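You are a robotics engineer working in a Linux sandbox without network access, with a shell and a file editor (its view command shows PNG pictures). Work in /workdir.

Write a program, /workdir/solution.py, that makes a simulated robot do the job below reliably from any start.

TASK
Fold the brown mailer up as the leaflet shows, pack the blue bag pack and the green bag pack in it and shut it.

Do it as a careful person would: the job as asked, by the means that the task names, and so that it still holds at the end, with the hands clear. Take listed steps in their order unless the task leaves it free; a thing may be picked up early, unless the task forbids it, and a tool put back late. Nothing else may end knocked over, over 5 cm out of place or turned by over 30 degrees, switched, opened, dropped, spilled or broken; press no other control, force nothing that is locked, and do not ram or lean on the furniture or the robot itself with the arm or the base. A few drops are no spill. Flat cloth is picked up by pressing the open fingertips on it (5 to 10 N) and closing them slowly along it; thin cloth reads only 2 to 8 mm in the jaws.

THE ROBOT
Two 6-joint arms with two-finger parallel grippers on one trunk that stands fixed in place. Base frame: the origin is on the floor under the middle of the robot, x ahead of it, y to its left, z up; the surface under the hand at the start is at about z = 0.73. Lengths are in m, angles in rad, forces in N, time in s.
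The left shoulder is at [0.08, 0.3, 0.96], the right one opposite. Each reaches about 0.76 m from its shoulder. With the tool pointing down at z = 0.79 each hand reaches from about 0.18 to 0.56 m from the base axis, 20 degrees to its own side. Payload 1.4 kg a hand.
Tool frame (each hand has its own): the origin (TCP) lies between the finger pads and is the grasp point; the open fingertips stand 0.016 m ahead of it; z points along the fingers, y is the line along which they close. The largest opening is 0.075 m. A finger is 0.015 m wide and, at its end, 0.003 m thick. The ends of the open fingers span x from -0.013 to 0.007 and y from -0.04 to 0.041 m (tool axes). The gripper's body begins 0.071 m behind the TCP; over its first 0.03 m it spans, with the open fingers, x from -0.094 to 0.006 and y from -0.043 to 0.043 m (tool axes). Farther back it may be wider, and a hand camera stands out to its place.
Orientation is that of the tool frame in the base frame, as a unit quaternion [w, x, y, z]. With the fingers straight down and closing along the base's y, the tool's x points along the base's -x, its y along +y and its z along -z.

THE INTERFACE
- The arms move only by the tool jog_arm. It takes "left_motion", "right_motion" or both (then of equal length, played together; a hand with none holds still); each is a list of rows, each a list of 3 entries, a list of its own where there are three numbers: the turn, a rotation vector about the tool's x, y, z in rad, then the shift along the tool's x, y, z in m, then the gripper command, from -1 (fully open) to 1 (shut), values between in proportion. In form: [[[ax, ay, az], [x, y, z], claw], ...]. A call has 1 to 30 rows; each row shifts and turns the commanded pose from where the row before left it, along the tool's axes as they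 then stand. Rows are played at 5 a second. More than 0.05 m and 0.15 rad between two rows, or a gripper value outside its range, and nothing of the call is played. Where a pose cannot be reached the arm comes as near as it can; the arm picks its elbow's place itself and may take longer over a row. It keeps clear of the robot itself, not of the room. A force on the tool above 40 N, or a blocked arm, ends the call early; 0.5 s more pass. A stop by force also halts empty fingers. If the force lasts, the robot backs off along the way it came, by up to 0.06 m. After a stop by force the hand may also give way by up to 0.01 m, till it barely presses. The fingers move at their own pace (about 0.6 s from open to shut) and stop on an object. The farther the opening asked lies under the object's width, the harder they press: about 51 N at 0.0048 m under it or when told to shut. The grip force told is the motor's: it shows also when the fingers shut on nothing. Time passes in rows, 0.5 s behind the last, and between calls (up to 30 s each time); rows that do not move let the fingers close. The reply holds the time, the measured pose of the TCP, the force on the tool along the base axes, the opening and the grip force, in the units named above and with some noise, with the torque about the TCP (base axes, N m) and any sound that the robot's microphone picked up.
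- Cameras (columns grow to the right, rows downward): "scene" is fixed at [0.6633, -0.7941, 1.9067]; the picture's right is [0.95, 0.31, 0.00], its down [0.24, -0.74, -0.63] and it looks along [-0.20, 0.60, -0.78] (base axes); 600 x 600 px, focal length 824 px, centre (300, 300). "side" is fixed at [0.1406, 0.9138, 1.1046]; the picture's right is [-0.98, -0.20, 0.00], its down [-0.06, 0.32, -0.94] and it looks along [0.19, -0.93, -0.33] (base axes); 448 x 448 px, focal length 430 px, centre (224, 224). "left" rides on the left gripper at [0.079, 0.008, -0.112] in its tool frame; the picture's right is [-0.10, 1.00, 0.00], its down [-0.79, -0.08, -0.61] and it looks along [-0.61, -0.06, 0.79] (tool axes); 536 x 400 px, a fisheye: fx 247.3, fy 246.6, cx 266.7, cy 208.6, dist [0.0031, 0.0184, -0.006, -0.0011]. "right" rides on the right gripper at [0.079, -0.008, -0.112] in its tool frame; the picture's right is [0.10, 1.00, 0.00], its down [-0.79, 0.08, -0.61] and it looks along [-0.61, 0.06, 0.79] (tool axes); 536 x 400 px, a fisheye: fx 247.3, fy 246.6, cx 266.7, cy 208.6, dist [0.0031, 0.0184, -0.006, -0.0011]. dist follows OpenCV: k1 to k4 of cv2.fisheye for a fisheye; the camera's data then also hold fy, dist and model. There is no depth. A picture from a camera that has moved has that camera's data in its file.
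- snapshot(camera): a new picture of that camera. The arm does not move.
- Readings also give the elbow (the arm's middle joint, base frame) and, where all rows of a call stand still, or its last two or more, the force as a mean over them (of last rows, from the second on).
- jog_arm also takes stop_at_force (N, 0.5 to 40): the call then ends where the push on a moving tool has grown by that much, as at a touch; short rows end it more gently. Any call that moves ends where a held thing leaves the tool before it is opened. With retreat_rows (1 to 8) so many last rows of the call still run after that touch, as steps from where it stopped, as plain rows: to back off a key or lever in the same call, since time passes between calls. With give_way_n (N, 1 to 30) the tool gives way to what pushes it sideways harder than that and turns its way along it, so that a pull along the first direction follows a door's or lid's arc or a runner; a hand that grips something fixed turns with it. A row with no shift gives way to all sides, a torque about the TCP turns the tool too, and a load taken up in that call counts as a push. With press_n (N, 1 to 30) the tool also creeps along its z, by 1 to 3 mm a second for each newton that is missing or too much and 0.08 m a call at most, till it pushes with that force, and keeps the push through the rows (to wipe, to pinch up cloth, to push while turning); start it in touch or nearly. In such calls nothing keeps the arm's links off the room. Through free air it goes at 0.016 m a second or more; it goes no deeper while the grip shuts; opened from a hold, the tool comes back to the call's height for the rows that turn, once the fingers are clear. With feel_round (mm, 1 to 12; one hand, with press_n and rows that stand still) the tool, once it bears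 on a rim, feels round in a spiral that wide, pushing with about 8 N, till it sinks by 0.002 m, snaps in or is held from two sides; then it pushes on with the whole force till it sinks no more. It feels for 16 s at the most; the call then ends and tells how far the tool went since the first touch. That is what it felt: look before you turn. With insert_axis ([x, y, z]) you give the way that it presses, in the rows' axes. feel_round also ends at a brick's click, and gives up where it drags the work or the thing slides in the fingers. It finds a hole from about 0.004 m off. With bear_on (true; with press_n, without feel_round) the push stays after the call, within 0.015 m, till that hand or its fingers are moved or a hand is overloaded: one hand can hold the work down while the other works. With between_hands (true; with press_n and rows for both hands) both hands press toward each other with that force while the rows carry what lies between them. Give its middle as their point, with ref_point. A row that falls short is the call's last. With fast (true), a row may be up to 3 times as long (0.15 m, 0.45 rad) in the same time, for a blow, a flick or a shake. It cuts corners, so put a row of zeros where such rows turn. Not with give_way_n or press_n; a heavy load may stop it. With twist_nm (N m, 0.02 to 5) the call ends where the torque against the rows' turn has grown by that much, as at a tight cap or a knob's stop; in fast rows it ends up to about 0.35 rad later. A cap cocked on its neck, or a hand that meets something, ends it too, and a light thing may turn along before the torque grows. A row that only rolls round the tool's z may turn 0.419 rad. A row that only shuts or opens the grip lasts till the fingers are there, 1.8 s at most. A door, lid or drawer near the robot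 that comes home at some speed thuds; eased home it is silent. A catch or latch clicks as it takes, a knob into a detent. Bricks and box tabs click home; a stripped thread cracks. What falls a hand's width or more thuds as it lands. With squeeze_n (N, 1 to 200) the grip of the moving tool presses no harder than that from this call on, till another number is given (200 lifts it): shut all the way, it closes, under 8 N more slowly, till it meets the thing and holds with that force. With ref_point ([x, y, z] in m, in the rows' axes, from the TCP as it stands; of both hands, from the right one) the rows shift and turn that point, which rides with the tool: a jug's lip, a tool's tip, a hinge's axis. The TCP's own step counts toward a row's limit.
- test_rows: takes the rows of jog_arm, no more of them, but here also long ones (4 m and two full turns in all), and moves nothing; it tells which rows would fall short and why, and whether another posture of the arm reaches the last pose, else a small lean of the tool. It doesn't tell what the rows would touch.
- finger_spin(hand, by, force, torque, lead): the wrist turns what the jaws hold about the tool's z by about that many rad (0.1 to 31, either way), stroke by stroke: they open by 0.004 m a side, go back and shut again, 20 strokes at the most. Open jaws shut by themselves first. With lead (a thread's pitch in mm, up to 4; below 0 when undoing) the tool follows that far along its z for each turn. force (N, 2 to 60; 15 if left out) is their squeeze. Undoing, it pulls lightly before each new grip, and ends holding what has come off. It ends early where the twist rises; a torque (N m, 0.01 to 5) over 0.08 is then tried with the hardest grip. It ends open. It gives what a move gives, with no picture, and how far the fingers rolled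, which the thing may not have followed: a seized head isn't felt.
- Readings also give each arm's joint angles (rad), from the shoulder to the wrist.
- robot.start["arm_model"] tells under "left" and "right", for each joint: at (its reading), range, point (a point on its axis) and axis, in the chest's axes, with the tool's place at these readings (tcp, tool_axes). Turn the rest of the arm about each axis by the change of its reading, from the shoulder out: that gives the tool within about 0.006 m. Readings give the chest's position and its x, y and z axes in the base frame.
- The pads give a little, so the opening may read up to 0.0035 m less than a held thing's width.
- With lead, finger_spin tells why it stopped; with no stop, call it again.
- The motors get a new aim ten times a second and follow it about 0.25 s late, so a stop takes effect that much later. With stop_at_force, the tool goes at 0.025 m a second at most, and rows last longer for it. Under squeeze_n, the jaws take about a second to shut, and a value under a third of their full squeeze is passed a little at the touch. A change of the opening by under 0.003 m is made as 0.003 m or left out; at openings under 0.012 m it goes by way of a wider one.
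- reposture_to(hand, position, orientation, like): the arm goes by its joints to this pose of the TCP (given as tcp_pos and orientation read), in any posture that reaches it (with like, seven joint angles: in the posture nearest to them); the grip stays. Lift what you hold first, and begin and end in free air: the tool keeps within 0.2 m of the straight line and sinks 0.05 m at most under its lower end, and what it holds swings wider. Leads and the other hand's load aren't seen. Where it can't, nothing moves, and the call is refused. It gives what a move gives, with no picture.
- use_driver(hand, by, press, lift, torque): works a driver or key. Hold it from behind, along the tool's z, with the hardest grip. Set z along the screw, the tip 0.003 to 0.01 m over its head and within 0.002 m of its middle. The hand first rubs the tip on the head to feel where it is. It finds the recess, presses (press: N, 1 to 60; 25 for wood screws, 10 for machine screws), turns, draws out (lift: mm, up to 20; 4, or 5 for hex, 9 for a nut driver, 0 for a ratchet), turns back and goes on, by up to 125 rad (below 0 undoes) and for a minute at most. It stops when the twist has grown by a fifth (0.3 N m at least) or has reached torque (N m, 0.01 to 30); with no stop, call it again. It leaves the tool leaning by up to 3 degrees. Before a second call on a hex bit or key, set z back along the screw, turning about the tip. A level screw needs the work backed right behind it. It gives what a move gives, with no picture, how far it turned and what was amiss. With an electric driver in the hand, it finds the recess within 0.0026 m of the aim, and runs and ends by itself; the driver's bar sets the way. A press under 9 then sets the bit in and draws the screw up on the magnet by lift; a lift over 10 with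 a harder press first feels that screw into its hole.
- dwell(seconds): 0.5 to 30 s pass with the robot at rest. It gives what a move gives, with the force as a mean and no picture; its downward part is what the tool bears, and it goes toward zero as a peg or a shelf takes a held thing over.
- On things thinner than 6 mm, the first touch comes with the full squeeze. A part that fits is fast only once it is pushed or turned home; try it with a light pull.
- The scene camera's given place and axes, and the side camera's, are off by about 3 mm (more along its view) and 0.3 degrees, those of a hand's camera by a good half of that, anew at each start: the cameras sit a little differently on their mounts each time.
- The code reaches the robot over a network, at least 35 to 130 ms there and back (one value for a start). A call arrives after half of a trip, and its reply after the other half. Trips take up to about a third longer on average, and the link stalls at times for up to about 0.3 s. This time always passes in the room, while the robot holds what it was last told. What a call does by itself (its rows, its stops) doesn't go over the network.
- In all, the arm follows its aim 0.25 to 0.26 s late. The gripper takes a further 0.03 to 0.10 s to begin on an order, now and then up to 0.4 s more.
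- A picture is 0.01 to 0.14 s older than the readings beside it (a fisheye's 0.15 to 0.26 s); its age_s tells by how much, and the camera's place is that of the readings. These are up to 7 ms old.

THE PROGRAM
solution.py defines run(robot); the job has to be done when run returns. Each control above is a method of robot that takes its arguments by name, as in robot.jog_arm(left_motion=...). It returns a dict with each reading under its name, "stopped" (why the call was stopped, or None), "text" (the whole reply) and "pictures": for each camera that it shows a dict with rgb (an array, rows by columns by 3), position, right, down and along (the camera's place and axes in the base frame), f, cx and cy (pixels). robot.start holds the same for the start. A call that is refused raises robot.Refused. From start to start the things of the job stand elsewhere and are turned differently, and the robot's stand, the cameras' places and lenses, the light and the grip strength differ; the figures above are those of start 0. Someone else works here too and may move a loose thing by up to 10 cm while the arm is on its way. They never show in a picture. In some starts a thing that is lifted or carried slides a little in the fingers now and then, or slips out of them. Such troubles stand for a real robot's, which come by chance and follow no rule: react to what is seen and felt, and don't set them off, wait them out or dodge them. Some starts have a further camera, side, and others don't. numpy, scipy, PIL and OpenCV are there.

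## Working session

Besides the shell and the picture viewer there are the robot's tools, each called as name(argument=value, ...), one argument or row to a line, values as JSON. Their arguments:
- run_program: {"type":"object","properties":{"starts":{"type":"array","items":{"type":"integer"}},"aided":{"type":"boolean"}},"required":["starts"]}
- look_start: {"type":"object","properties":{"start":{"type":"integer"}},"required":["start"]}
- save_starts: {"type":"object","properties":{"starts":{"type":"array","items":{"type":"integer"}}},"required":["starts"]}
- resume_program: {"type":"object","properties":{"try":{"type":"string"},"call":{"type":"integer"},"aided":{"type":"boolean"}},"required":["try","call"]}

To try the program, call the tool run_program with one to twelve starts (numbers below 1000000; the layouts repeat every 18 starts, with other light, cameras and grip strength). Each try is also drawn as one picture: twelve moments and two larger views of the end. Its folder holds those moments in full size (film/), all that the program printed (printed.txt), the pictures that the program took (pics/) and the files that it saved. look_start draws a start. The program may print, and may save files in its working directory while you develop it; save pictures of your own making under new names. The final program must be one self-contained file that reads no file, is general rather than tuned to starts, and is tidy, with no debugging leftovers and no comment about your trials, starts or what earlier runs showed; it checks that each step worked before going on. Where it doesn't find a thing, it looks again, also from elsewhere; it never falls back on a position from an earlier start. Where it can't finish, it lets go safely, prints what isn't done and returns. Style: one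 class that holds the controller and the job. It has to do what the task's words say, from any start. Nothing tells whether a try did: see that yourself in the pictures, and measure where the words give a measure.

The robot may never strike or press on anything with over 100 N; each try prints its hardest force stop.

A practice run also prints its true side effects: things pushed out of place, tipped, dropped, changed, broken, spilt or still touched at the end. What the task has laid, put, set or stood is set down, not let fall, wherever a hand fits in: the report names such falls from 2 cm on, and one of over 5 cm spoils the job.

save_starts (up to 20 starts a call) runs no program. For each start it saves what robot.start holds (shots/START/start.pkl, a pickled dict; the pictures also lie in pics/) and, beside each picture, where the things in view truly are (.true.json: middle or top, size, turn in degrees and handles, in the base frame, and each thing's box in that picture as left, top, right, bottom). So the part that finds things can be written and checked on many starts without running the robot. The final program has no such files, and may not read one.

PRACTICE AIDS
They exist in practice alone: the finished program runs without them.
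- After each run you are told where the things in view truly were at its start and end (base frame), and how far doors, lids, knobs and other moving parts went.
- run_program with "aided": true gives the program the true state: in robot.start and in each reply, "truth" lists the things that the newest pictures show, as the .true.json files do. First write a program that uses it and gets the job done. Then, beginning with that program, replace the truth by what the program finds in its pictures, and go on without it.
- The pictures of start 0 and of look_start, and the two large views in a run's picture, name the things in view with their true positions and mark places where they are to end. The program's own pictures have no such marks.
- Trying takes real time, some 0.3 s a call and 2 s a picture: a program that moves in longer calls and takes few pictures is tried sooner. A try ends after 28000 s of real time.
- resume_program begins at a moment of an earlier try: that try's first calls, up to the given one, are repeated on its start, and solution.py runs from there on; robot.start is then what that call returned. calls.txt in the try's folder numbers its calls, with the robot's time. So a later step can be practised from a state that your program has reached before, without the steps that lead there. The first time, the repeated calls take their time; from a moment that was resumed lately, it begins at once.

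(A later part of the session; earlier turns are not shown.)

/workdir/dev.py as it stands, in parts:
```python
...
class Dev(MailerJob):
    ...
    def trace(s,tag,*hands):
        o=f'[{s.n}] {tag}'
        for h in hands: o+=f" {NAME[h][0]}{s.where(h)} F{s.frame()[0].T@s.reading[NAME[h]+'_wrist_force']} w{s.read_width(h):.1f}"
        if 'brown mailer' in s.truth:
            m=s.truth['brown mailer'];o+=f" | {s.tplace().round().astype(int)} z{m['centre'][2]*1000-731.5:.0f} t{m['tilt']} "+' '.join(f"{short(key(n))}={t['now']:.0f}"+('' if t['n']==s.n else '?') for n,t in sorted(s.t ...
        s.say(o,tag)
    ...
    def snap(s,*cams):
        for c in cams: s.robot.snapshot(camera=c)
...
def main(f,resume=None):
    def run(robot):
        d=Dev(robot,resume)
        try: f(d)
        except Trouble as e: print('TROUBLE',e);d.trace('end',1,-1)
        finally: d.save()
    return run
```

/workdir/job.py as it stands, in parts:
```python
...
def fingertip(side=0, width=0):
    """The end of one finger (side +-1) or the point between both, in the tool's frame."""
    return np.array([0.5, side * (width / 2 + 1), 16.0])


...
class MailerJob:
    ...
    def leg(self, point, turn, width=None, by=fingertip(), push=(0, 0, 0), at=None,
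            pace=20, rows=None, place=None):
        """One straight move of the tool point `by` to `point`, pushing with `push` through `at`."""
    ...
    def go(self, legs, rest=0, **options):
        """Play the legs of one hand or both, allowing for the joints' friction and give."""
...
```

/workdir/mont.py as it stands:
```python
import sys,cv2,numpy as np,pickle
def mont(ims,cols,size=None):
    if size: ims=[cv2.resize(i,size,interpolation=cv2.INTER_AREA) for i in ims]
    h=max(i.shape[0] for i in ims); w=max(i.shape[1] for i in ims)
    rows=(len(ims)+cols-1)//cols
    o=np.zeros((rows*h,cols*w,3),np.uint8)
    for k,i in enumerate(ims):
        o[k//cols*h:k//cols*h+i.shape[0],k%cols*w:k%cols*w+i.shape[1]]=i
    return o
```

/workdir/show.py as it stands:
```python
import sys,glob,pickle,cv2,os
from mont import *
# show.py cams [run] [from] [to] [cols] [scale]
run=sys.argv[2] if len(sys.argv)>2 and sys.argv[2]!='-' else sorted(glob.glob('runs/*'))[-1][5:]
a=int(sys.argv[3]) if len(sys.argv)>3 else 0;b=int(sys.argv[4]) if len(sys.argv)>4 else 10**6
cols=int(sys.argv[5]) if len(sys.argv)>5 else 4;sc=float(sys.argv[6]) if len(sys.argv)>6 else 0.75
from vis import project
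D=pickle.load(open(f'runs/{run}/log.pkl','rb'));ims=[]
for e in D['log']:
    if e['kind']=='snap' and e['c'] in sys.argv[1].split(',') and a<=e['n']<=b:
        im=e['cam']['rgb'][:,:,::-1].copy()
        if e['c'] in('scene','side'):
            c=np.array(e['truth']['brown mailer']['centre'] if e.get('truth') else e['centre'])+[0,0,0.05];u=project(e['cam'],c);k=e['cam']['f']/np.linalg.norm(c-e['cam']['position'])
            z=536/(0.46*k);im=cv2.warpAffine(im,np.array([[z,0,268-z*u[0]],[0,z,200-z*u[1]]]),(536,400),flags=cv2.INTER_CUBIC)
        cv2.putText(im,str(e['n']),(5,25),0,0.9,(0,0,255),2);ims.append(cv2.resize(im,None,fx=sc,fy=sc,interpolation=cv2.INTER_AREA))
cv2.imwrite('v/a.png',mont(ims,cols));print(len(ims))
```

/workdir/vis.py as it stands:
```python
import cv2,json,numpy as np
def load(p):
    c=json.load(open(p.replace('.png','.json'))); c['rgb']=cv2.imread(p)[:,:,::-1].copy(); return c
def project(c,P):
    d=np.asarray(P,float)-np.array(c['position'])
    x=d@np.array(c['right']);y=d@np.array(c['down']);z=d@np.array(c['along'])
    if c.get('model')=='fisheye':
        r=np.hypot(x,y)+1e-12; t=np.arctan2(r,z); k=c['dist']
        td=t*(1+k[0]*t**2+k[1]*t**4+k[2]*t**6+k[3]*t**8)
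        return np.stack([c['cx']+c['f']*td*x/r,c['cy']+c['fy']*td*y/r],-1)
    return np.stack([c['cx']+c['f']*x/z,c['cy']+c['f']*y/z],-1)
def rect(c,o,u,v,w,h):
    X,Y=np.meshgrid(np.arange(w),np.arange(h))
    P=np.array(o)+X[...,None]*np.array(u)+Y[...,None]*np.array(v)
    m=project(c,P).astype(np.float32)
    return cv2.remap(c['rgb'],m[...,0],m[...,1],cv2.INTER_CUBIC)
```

View /workdir/v/a.png

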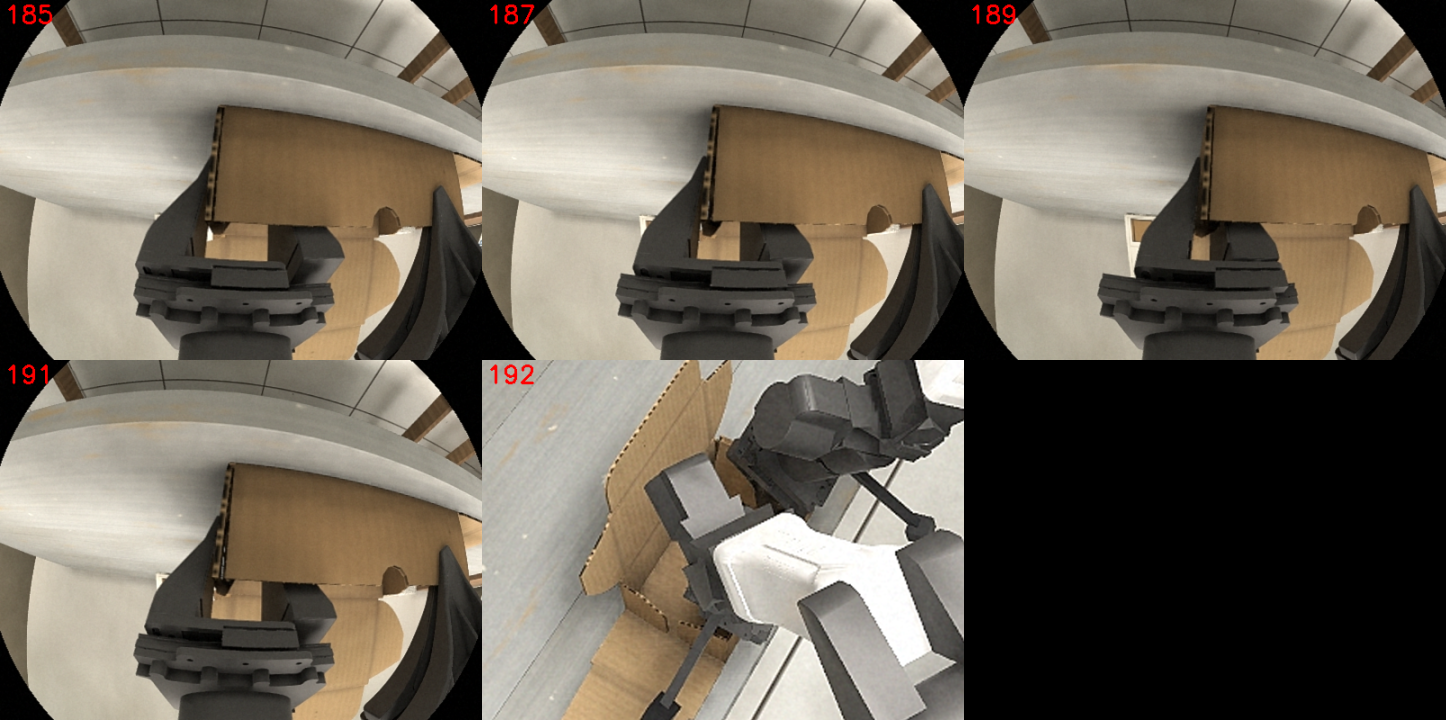

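```bash
cd /workdir && cat > solution.py <<'E'
import sys,os; sys.path.insert(0,'/workdir')
from dev import *
def f(d):
    h=-1;d.mirror=h
    def L(y,z,w,push=(0,0,0),x=-10,p=-36,**k): return d.leg((x,y,z),(0,0,p),w,fingertip(1,max(w,10)),push=push,**k)
    d.go({h:[L(96,28,38,rows=4),L(96,14,38,rows=6)]},rest=1)
    d.go({h:[L(96,24,38,x=28,p=-52,pace=10)]},rest=2);d.snap('right');d.trace('moved',h)
    d.go({h:[L(96,22,0,x=28,p=-52,rows=6)]},rest=2);d.snap('right');d.trace('shut',h)
    d.go({h:[L(96,22,12,x=28,p=-52,rows=4)]},rest=2);d.snap('right');d.trace('eased',h)
    for z,F in((14,4),(10,10),(10,18)):
        d.go({h:[L(96,z,12,x=28,p=-52,push=(0,0,-F),at=(-35,90,62),rows=5)]},rest=2);d.snap('right');d.trace('press',h)
    d.go({h:[L(96,10,0,x=28,p=-52,push=(0,0,-F),at=(-35,90,62),rows=5)]},rest=2);d.snap('right');d.trace('press shut',h)
    d.go({h:[L(96,20,30,x=28,p=-52,rows=5)]},rest=3);d.snap('right','scene');d.trace('open',h)
run=main(f,('042_start16','rolled'))
E
python dry.py -v | grep call
```

```text
  call 184 (11): lim 0.99 r 3 1; hands 20 5; slab 95 8; body 58 10; tips 11 10; far -484; card 24 rlW r 9;
  call 185 (11): lim 0.92 r 3 9; hands 24 1; slab 99 1; body 24 9; tips 12 1; far -492; card 18 rlW r 9;
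  call 186 (8): lim 0.88 r 3 5; hands 31 1; slab 125 1; body 22 6; tips 18 4; far -492; card 18 rlW r 1;
  call 187 (6): lim 0.88 r 3 1; hands 41 1; slab 128 1; body 22 1; tips 18 1; far -492; card 18 rlW r 1;
  call 188 (7): lim 0.88 r 3 1; hands 41 1; slab 118 5; body 14 5; tips 10 5; far -492; card 17 rlW r 2;
  call 189 (7): lim 0.88 r 3 1; hands 43 1; slab 108 5; body 10 5; tips 6 4; far -492; card 17 rlW r 1;
  call 190 (7): lim 0.88 r 3 1; hands 44 1; slab 91 5; body 10 1; tips 6 1; far -492; card 16 rlW r 1;
  call 191 (7): lim 0.88 r 3 1; hands 44 1; slab 86 5; body 10 1; tips 6 1; far -491; card 17 rlW r 1;
  call 192 (8): lim 0.88 r 3 1; hands 35 5; slab 100 1; body 12 1; tips 8 1; far -492; card 16 rlW r 1;
```

resume_program(
  try="042_start16",
  call=183,
  aided=true,
)

```text
start 16: the program ran to its end; ended at 630 s after 18 calls; force stops 0; side effects: order box front is still touched; picture: runs/044_start16/film.png
truly, at the start (base frame, m): brown mailer middle [0.508, -0.143, 0.731], turned 29.0 degrees; blue bag pack middle [0.609, 0.276, 0.738], turned 138.0 degrees; brown mailer inside top [0.506, -0.139, 0.733], turned 29.0 degrees; green bag pack middle [0.58, -0.358, 0.738], turned -87.0 degrees; brown mailer left inner wall middle [0.344, -0.235, 0.731], turned to -0.0 degrees (shut 90.0, open 0.0); brown mailer left front ear middle [0.449, -0.27, 0.731], turned to -0.0 degrees (shut 90.0, open 0.0); brown mailer left wall top middle [0.372, -0.219, 0.731], turned to -0.0 degrees (shut 90.0, open 0.0); brown mailer left outer wall middle [0.401, -0.203, 0.731], turned to -0.0 degrees (shut 90.0, open 0.0)
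truly, at the end (base frame, m): brown mailer middle [0.448, 0.005, 0.732], turned -87.0 degrees; blue bag pack middle [0.424, 0.476, 0.738], turned -179.0 degrees; brown mailer inside top [0.452, 0.005, 0.733], turned -87.0 degrees; green bag pack middle [0.439, -0.468, 0.738], turned 179.0 degrees; brown mailer right inner wall middle [0.451, -0.081, 0.764], turned to 109.0 degrees (shut 90.0, open 0.0); brown mailer right outer wall middle [0.452, -0.088, 0.761], turned to 89.8 degrees (shut 90.0, open 0.0); brown mailer right back ear middle [0.485, -0.084, 0.762], turned to 89.5 degrees (shut 90.0, open 0.0); brown mailer right wall top middle [0.452, -0.085, 0.792], turned to 69.5 degrees (shut 90.0, open 0.0); brown mailer right front ear middle [0.421, -0.087, 0.76], turned to 89.5 degrees (shut 90.0, open 0.0); brown mailer left front ear middle [0.413, 0.094, 0.76], turned to 89.3 degrees (shut 90.0, open 0.0); brown mailer front wall middle [0.393, 0.002, 0.761], turned to 89.6 degrees (shut 90.0, open 0.0); brown mailer back wall middle [0.504, 0.007, 0.761], turned to 84.5 degrees (shut 90.0, open 0.0); brown mailer left back ear middle [0.477, 0.098, 0.762], turned to 85.0 degrees (shut 90.0, open 0.0); brown mailer left outer wall middle [0.442, 0.128, 0.732], turned to 0.8 degrees (shut 90.0, open 0.0); brown mailer right lid wing middle [0.518, -0.096, 0.843], turned to -0.8 degrees (shut 90.0, open 0.0); brown mailer left wall top middle [0.441, 0.161, 0.732], turned to 0.7 degrees (shut 90.0, open 0.0)
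truly, parts that move: brown mailer left inner wall turns from 90 (shut) to 0 (open) degrees: -0 at the start, -0 to -0 on the way, -0 at the end; brown mailer left front ear turns from 90 (shut) to 0 (open) degrees: -0 at the start, -0 to 89.3 on the way, 89.3 at the end; brown mailer left wall top turns from 90 (shut) to 0 (open) degrees: -0 at the start, -0 to 0.7 on the way, 0.7 at the end; brown mailer left outer wall turns from 90 (shut) to 0 (open) degrees: -0 at the start, -0 to 0.9 on the way, 0.8 at the end; brown mailer right front ear turns from 90 (shut) to 0 (open) degrees: 89.4 at the start, 89.4 to 90.1 on the way, 89.5 at the end; brown mailer right wall top turns from 90 (shut) to 0 (open) degrees: 94.1 at the start, 67.2 to 94.1 on the way, 69.5 at the end; brown mailer right inner wall turns from 90 (shut) to 0 (open) degrees: 67.6 at the start, 55.5 to 112.8 on the way, 109 at the end; brown mailer right outer wall turns from 90 (shut) to 0 (open) degrees: 89.2 at the start, 88.7 to 90.5 on the way, 89.8 at the end
```

```bash
cd /workdir; python show.py scene,right - 165 230 4 0.7
```

```text
9
```

```bash
cd /workdir; ls; ls runs | tail; cat solution.py
```

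```text
__pycache__
blank.py
build.py
ctl.py
dev.py
dry.py
ex.py
feas.py
fik.py
job.py
kin.py
lg.py
model.py
mont.py
off.py
old
pics
runs
s1.py
s2.py
s3.py
s4.py
sets.pkl
sets2.pkl
shots
show.py
solution.py
src
start0
t1.py
t2.py
v
vis.py
039_start16
039_start7
040_start1
040_start16
040_start7
040_start9
041_start16
042_start16
043_start16
044_start16
import sys,os; sys.path.insert(0,'/workdir')
from dev import *
def f(d):
    h=-1;d.mirror=h
    def L(y,z,w,push=(0,0,0),x=-10,p=-36,**k): return d.leg((x,y,z),(0,0,p),w,fingertip(1,max(w,10)),push=push,**k)
    d.go({h:[L(96,28,38,rows=4),L(96,14,38,rows=6)]},rest=1)
    d.go({h:[L(96,24,38,x=28,p=-52,pace=10)]},rest=2);d.snap('right');d.trace('moved',h)
    d.go({h:[L(96,22,0,x=28,p=-52,rows=6)]},rest=2);d.snap('right');d.trace('shut',h)
    d.go({h:[L(96,22,12,x=28,p=-52,rows=4)]},rest=2);d.snap('right');d.trace('eased',h)
    for z,F in((14,4),(10,10),(10,18)):
        d.go({h:[L(96,z,12,x=28,p=-52,push=(0,0,-F),at=(-35,90,62),rows=5)]},rest=2);d.snap('right');d.trace('press',h)
    d.go({h:[L(96,10,0,x=28,p=-52,push=(0,0,-F),at=(-35,90,62),rows=5)]},rest=2);d.snap('right');d.trace('press shut',h)
    d.go({h:[L(96,20,30,x=28,p=-52,rows=5)]},rest=3);d.snap('right','scene');d.trace('open',h)
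run=main(f,('042_start16','rolled'))
```

```bash
cd /workdir; cat runs/044_start16/full.txt | cut -c1-260 | tail -60; grep -n -i "sound\|click" runs/044_start16/printed.txt | head
```

```text
[186] moved r[13.  75.1 16.3] F[-3.1  1.4  7.6] w37.8 | [445   3   1] z0 t1 back=85 front=91 Lbe=85 Lfe=89 Rbe=90 Rfe=89 Ri=59 Ro=89 Rt=93
[188] shut r[20.5 86.1 15.9] F[ 2.9 -4.8 -4.5] w8.4 | [447   5   2] z0 t0 back=85 front=90 Lbe=85 Lfe=89 Rbe=90 Rfe=90 Ri=113 Ro=90 Rt=67
[190] eased r[21.2 87.2 17.2] F[-1.5  0.  -2. ] w10.4 | [447   5   2] z0 t0 back=84 front=90 Lbe=85 Lfe=89 Rbe=90 Rfe=90 Ri=109 Ro=90 Rt=69
[192] press r[21.  86.2 15.8] F[-8.8  4.2 14.5] w10.4 | [447   5   2] z-0 t0 back=84 front=90 Lbe=85 Lfe=89 Rbe=90 Rfe=90 Ri=110 Ro=90 Rt=69
[194] press r[20.1 84.8 14.6] F[-13.9   6.8  25. ] w10.8 | [447   5   2] z-0 t0 back=84 front=90 Lbe=85 Lfe=89 Rbe=90 Rfe=90 Ri=110 Ro=90 Rt=69
[196] press r[19.3 83.8 12.4] F[-11.8   5.   29. ] w10.8 | [447   5   2] z-0 t0 back=84 front=90 Lbe=85 Lfe=89 Rbe=90 Rfe=90 Ri=110 Ro=90 Rt=69
[198] press shut r[20.6 83.8 14.4] F[-8.   2.4 27.2] w8.5 | [447   5   2] z-0 t0 back=84 front=90 Lbe=85 Lfe=89 Rbe=90 Rfe=90 Ri=110 Ro=90 Rt=70
[201] open r[26.  76.1 22.9] F[ 0.1  1.5 -1.9] w30.5 | [448   5   3] z0 t0 back=84 front=90 Lbe=85 Lfe=89 Rbe=90 Rfe=90 Ri=109 Ro=90 Rt=70
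```

```bash
cd /workdir; cat runs/044_start16/printed.txt | tail -30; cat dev.py; cat src/0_head.py
```

```text
"""dev harness: truth, marks, logs"""
import numpy as np,pickle,re
from job import *
np.set_printoptions(precision=1,suppress=True,linewidth=200)
def key(n):
    w=n.split()[2:]
    s={'left':1,'right':-1}.get(w[0])
    if s: return ({'front ear':'front ear','back ear':'back ear','outer wall':'outer','wall top':'top','inner wall':'inner','lid wing':'wing'}[' '.join(w[1:])],s)
    return w[0]
def short(k): return k if isinstance(k,str) else 'LR'[k[1]<0]+''.join(w[0] for w in k[0].split())
class Spy:
    def __init__(s,robot,job): s.r=robot;s.j=job;s.start=robot.start;s.Refused=robot.Refused
    def __getattr__(s,name):
        def f(**k):
            r=getattr(s.r,name)(**k);j=s.j
            j.n+=1;j.note(r)
            e=dict(kind=name,n=j.n,r={a:b for a,b in r.items() if a not in('pictures','truth')},truth=dict(j.truth),target=dict(j.target),error=dict(j.error),place=j.place.copy(),angle=dict(j.angle))
            if name=='snapshot': e.update(c=k['camera'],cam=r['pictures'][k['camera']],r={a:b for a,b in j.reading.items() if a not in('pictures','truth')},kind='snap')
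            j.log.append(e)
            if r.get('stopped') or any('out of reach' in a for a in r): print('STOP',j.n,r['stopped'],[(a,r[a]) for a in r if 'out of reach' in a])
            for a in r:
                if 'sound' in a or 'hear' in a: print('SOUND',j.n,a,r[a])
            return r
        return f
class Dev(MailerJob):
    DRY=False
    def __init__(s,robot,resume=None):
        s.n=0;s.truth={};s.log=[];s.depth=420
        if resume:
            st=pickle.load(open(f'/workdir/runs/{resume[0]}/state_{resume[1]}.pkl','rb'))
            if 'cmd' in st:
                robot.start['arm_model']=st['model'];MailerJob.__init__(s,robot)
                for h,n in NAME.items():
                    s.command[h]=st['cmd'][n];s.width[h]=(1-st['grip'][n])*37.5;s.error[h]=st['par'][n];s.target[h]=st['qc'][n];s.aim[h]=st['aim'][n];s.heading[h]=st['dir'][n];s.sightings[h]=st['obs'][n]
                s.n=st['n'];s.truth=st['truth']
            else: s.__dict__.update(st)
            if not s.DRY and 'left_tcp_pos' in robot.start: s.reading=robot.start
        else: MailerJob.__init__(s,robot)
        s.robot=Spy(robot,s);s.note(robot.start)
    def note(s,r):
        t=r.get('truth')
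        if t:
            for x in (t['things'] if isinstance(t,dict) else t): s.truth[x['name']]=dict(x,n=s.n)
    def tplace(s):
        m=s.truth['brown mailer'];return np.array([m['centre'][0]*1000,m['centre'][1]*1000,wrap(m['yaw']+90)])
    def tangles(s): return {key(n):t['now'] for n,t in s.truth.items() if 'now' in t}
    def cheat(s,*cams):
        for c in cams: s.robot.snapshot(camera=c)
        s.place=s.tplace();s.angle.update(s.tangles())
    def trace(s,tag,*hands):
        o=f'[{s.n}] {tag}'
        for h in hands: o+=f" {NAME[h][0]}{s.where(h)} F{s.frame()[0].T@s.reading[NAME[h]+'_wrist_force']} w{s.read_width(h):.1f}"
        if 'brown mailer' in s.truth:
            m=s.truth['brown mailer'];o+=f" | {s.tplace().round().astype(int)} z{m['centre'][2]*1000-731.5:.0f} t{m['tilt']} "+' '.join(f"{short(key(n))}={t['now']:.0f}"+('' if t['n']==s.n else '?') for n,t in sorted(s.truth.items()) if 'now' in t and abs(t['now'])>1.9)
        s.say(o,tag)
    def view(s,*a,**k): pass
    QUIET=()
    def report(s,tag,*a):
        o=f'[{s.n}] {tag} '+' '.join(f'{x:.2f}' if isinstance(x,(float,np.floating)) else str(x) for x in a)
        if tag=='blank' and 'brown mailer' in s.truth: o+=f' err {(a[0]-s.tplace()+180)%360-180}'
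        if tag in('pack','near','laid') and a[0]+' bag pack' in s.truth:
            t=s.truth[a[0]+' bag pack'];o+=f" err {(a[1]-[t['centre'][0]*1000,t['centre'][1]*1000,t['yaw']]+90)%180-90}"
        s.say(o,tag)
    def say(s,o,tag=''):
        open('full.txt','a').write(o+'\n')
        if not(s.QUIET is True or tag in s.QUIET): print(o)
    def snap(s,*cams):
        for c in cams: s.robot.snapshot(camera=c)
    def mark(s,name):
        st={k:v for k,v in s.__dict__.items() if k not in('robot','log')};st['reading']={k:v for k,v in s.reading.items() if k!='pictures'}
        pickle.dump(st,open(f'state_{name}.pkl','wb'));print('MARK',name,s.n)
    def save(s): pickle.dump(dict(log=s.log,links=s.links,truth=s.truth),open('log.pkl','wb'))
    def out_of_reach(s,routes):
        for h,st in routes.items():
            for i,x in enumerate(st):
                if s.slack(h,x[0])<-.05: print('REACH',NAME[h],i,len(st),x[0].round(2));break
        if not s.DRY: raise Trouble('reach')
def main(f,resume=None):
    def run(robot):
        d=Dev(robot,resume)
        try: f(d)
        except Trouble as e: print('TROUBLE',e);d.trace('end',1,-1)
        finally: d.save()
    return run
"""Fold the brown mailer, pack the two bag packs in it and shut it.

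The job is described in millimetres and degrees in the mailer's own frame: the origin lies
on the table under the middle of the base, X points to the lid, Y to the left of it, Z up.
The arms are described in metres and radians in the robot's base frame.
"""
from types import SimpleNamespace

import cv2
import numpy as np

LEFT, RIGHT = 1, -1
NAME = {LEFT: 'left', RIGHT: 'right'}
DEG = np.pi / 180
TABLE = 0.730
DOWN = np.diag([-1.0, 1.0, -1.0])

# Arm: the six moving joints, their stiffness, and the lag that friction and sag give them.
JOINTS = [0, 1, 3, 4, 5, 6]
STIFFNESS = np.array([80, 80, 80, 10, 10, 10.0])
FRICTION = np.array([0.43, 1.5, 1.0, 0.7, 0.72, 0.85]) * DEG
SAG = np.array([0, -0.3, 0, 0, 0, 0]) * DEG
MID_POSTURE = np.array([0.5, 0.8, 1.3, 0.7, 1.6, 0])

# Errors of an arm, as expected value and spread: joint offsets (6), shift and tilt of the
# shoulder (3 + 3), shift and tilt of the camera (3 + 3), backlash (6), joint scale (6).
ERROR_MEAN = np.r_[np.array([0, 1.1, 0, 0, 0, 0]) * DEG, -0.003, 0, 0, 0, -DEG, 0, np.zeros(6),
                   np.array([0.2, 0.1, 0.1, 0.2, 0.2, 0.15]) * DEG, 0, 0.005, 0.001, -0.004, -0.004, -0.002]
ERROR_SPREAD = np.r_[np.array([0.6, 0.6, 0.7, 3.5, 1.2, 3]) * DEG, 0.02, 0.008, 0.005, np.array([0.3, 0.3, 0.5]) * DEG,
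                     0.0014, 0.0014, 0.0025, [0.25 * DEG] * 3, [0.06 * DEG] * 3, [0.12 * DEG] * 3, [0.003] * 6]


def rot(vector):
    return cv2.Rodrigues(np.array(vector, float))[0]


def rotvec(R):
    v = np.array([R[2, 1] - R[1, 2], R[0, 2] - R[2, 0], R[1, 0] - R[0, 1]]) / 2
    sine, cosine = np.linalg.norm(v), (np.trace(R) - 1) / 2
    if sine < 1e-6:
        return v if cosine > 0 else cv2.Rodrigues(R)[0].ravel()
    return v * np.arctan2(sine, cosine) / sine


def quaternion_matrix(q):
    q = np.array(q, float) / np.linalg.norm(q)
    K = np.cross(np.eye(3), q[1:])
    return np.eye(3) + 2 * q[0] * K + 2 * K @ K


def spin(degrees):
    return rot([0, 0, degrees * DEG])


def wrap(degrees):
    return (degrees + 180) % 360 - 180


def attitude(heel, roll=0, pitch=0):
    """A hand that points down, its heel toward the given azimuth, then rolled and pitched."""
    return spin(heel) @ rot([roll * DEG, 0, 0]) @ rot([0, pitch * DEG, 0]) @ DOWN


def fingertip(side=0, width=0):
    """The end of one finger (side +-1) or the point between both, in the tool's frame."""
    return np.array([0.5, side * (width / 2 + 1), 16.0])


def panel_table():
    """name: (parent, point on the crease, axis of the fold, outline when flat)."""
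    table = {
        'base': (None, None, None, [(-54, -93), (54, -93), (54, 93), (-54, 93)]),
        'front': ('base', (-54, 0), (0, 1), [(-113, -90), (-54, -90), (-54, 90), (-113, 90)]),
        'back': ('base', (54, 0), (0, -1), [(54, -90), (113, -90), (113, 90), (54, 90)]),
        'lid': ('back', (113, 0), (0, -1), [(113, -82), (217.4, -82), (217.4, 82), (113, 82)]),
        'tuck': ('lid', (217.4, 0), (0, -1), [(217.4, -78), (253, -78), (265, -73), (269.5, -62),
                                              (269.5, 62), (265, 73), (253, 78), (217.4, 78)])}
    ear = [(57, 90), (111, 90), (110, 116), (95, 140), (60, 140), (57.5, 137)]
    wing = [(113.5, 82), (210.5, 82), (192, 132.5), (158, 132.5), (142, 122), (129, 110), (120, 98)]
    for side in (LEFT, RIGHT):
        for name, parent, crease, outline in (
                ('front ear', 'front', 90, [(-x, y) for x, y in ear[::-1]]),
                ('back ear', 'back', 90, ear),
                ('outer', 'base', 93, [(-55.5, 93), (55.5, 93), (55.5, 152.5), (-55.5, 152.5)]),
                ('top', ('outer', side), 152.5, [(-51.5, 152.5), (51.5, 152.5), (51.5, 159), (-51.5, 159)]),
                ('inner', ('top', side), 159, [(-51.5, 159), (51.5, 159), (49, 217), (-49, 217)]),
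                ('wing', 'lid', 82, wing)):
            table[name, side] = (parent, (0, side * crease), (side, 0),
                                 [(x, side * y) for x, y in outline[::side]])
    return table


def rim_points(outline, step=6):
    """Points along an outline, corners included, and the outward normal at each."""
    points, normals = [], []
    corners = np.c_[outline, np.zeros(len(outline))]
    for a, b in zip(corners, np.roll(corners, -1, 0)):
        count = int(np.linalg.norm(b - a) / step) + 1
        points += [a + (b - a) * i / count for i in range(count)]
        normals += [np.cross(b - a, [0, 0, 1]) / np.linalg.norm(b - a) * (i > 0) for i in range(count)]
    return np.array(points), np.array(normals)


def panel_poses(angles):
    """Turn and shift that take each panel from the flat blank to its folded place."""
    poses = {'base': (np.eye(3), np.array([0, 0, 1.5]))}
    for name, (parent, crease, axis, _) in list(PANELS.items())[1:]:
        (R, t), fold, crease = poses[parent], rot(np.r_[axis, 0] * angles[name] * DEG), np.r_[crease, 0]
        poses[name] = R @ fold, R @ (crease - fold @ crease) + t
    return poses


def flat_shape(points, margin=0):
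    """Which points (X, Y) lie on the flat blank, grown by a margin."""
    image = np.zeros((700, 700), np.uint8)
    for *_, outline in PANELS.values():
        cv2.fillPoly(image, [np.round(np.add(outline, 350)).astype(np.int32)], 1)
    image = cv2.morphologyEx(image, cv2.MORPH_CLOSE, np.ones((5, 5)))
    depth = cv2.distanceTransform(image, cv2.DIST_L2, 5) - cv2.distanceTransform(1 - image, cv2.DIST_L2, 5)
    index = np.clip(np.round(points[..., :2] + 350), 0, 699).astype(int)
    return depth[index[..., 1], index[..., 0]] > -margin


def project(view, points):
    """Pixels of points given in mm in the base frame, with z counted from the table."""
    x, y, z = np.moveaxis((points - view.origin) @ view.axes, -1, 0)
    lens = view.lens
    if lens.get('model') == 'fisheye':
        radius = np.hypot(x, y) + 1e-9
        angle = np.minimum(np.arctan2(radius, z), 1.6)
        scale = angle * np.polyval([*lens['dist'][::-1], 1], angle ** 2) / radius
    else:
        scale = 1 / np.maximum(z, 1)
    return np.stack([lens['cx'] + lens['f'] * x * scale, lens['cy'] + lens.get('fy', lens['f']) * y * scale], -1)


def sample(image, pixels):
    """The image at pixels (rows x columns x 2), NaN outside it."""
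    return cv2.remap(image, pixels.astype(np.float32), None, cv2.INTER_LINEAR, borderValue=(np.nan,) * 4)


def plan_grid(step, near, far, left, height=0):
    x, y = np.meshgrid(np.arange(near, far, step), np.arange(-left, left + 1, step), indexing='ij')
    return np.stack([x, y, np.full(x.shape, height)], -1).astype(float)


def jacobian(function, x, steps):
    """The value, and its change for one step of each variable."""
    value = function(x)
    return value, np.array([(function(x + step * 0.01) - value) * 100 for step in np.diag(steps)]).T


PANELS = panel_table()
RIMS = {name: rim_points(panel[3]) for name, panel in PANELS.items()}
PACK_TINT = {'blue': np.array([-0.5, 0, 0.5]), 'green': np.array([-1, 2, -1]) / 3}
BLANK_MIDDLE = np.array([55.0, 0, 0])
SURVEY_TURNS = [(0, 0, -10), (-65, -30, -10), (75, 30, -10), (75, -30, 0), (30, 0, -40), (-50, 40, -30), (-85, 0, -30)]


class Trouble(Exception):
    """A step did not go as planned."""


class MailerJob:
    def __init__(self, robot):
        self.robot = robot
        self.reading = robot.start
        self.links, self.command, self.width, self.target, self.aim = {}, {}, {}, {}, {}
        self.heading, self.load, self.error, self.sightings = {}, {}, {}, {}
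        for hand, name in NAME.items():
            self.links[hand] = self.measure_links(robot.start['arm_model'][name])
            self.error[hand] = ERROR_MEAN.copy()
            self.sightings[hand] = []
            self.width[hand] = 75.0
            self.rest_here(hand)
        self.sounds, self.packs = [], {}
        self.place = np.zeros(3)
        self.mirror = 1
        self.angle = dict.fromkeys(PANELS, 0.0)
```

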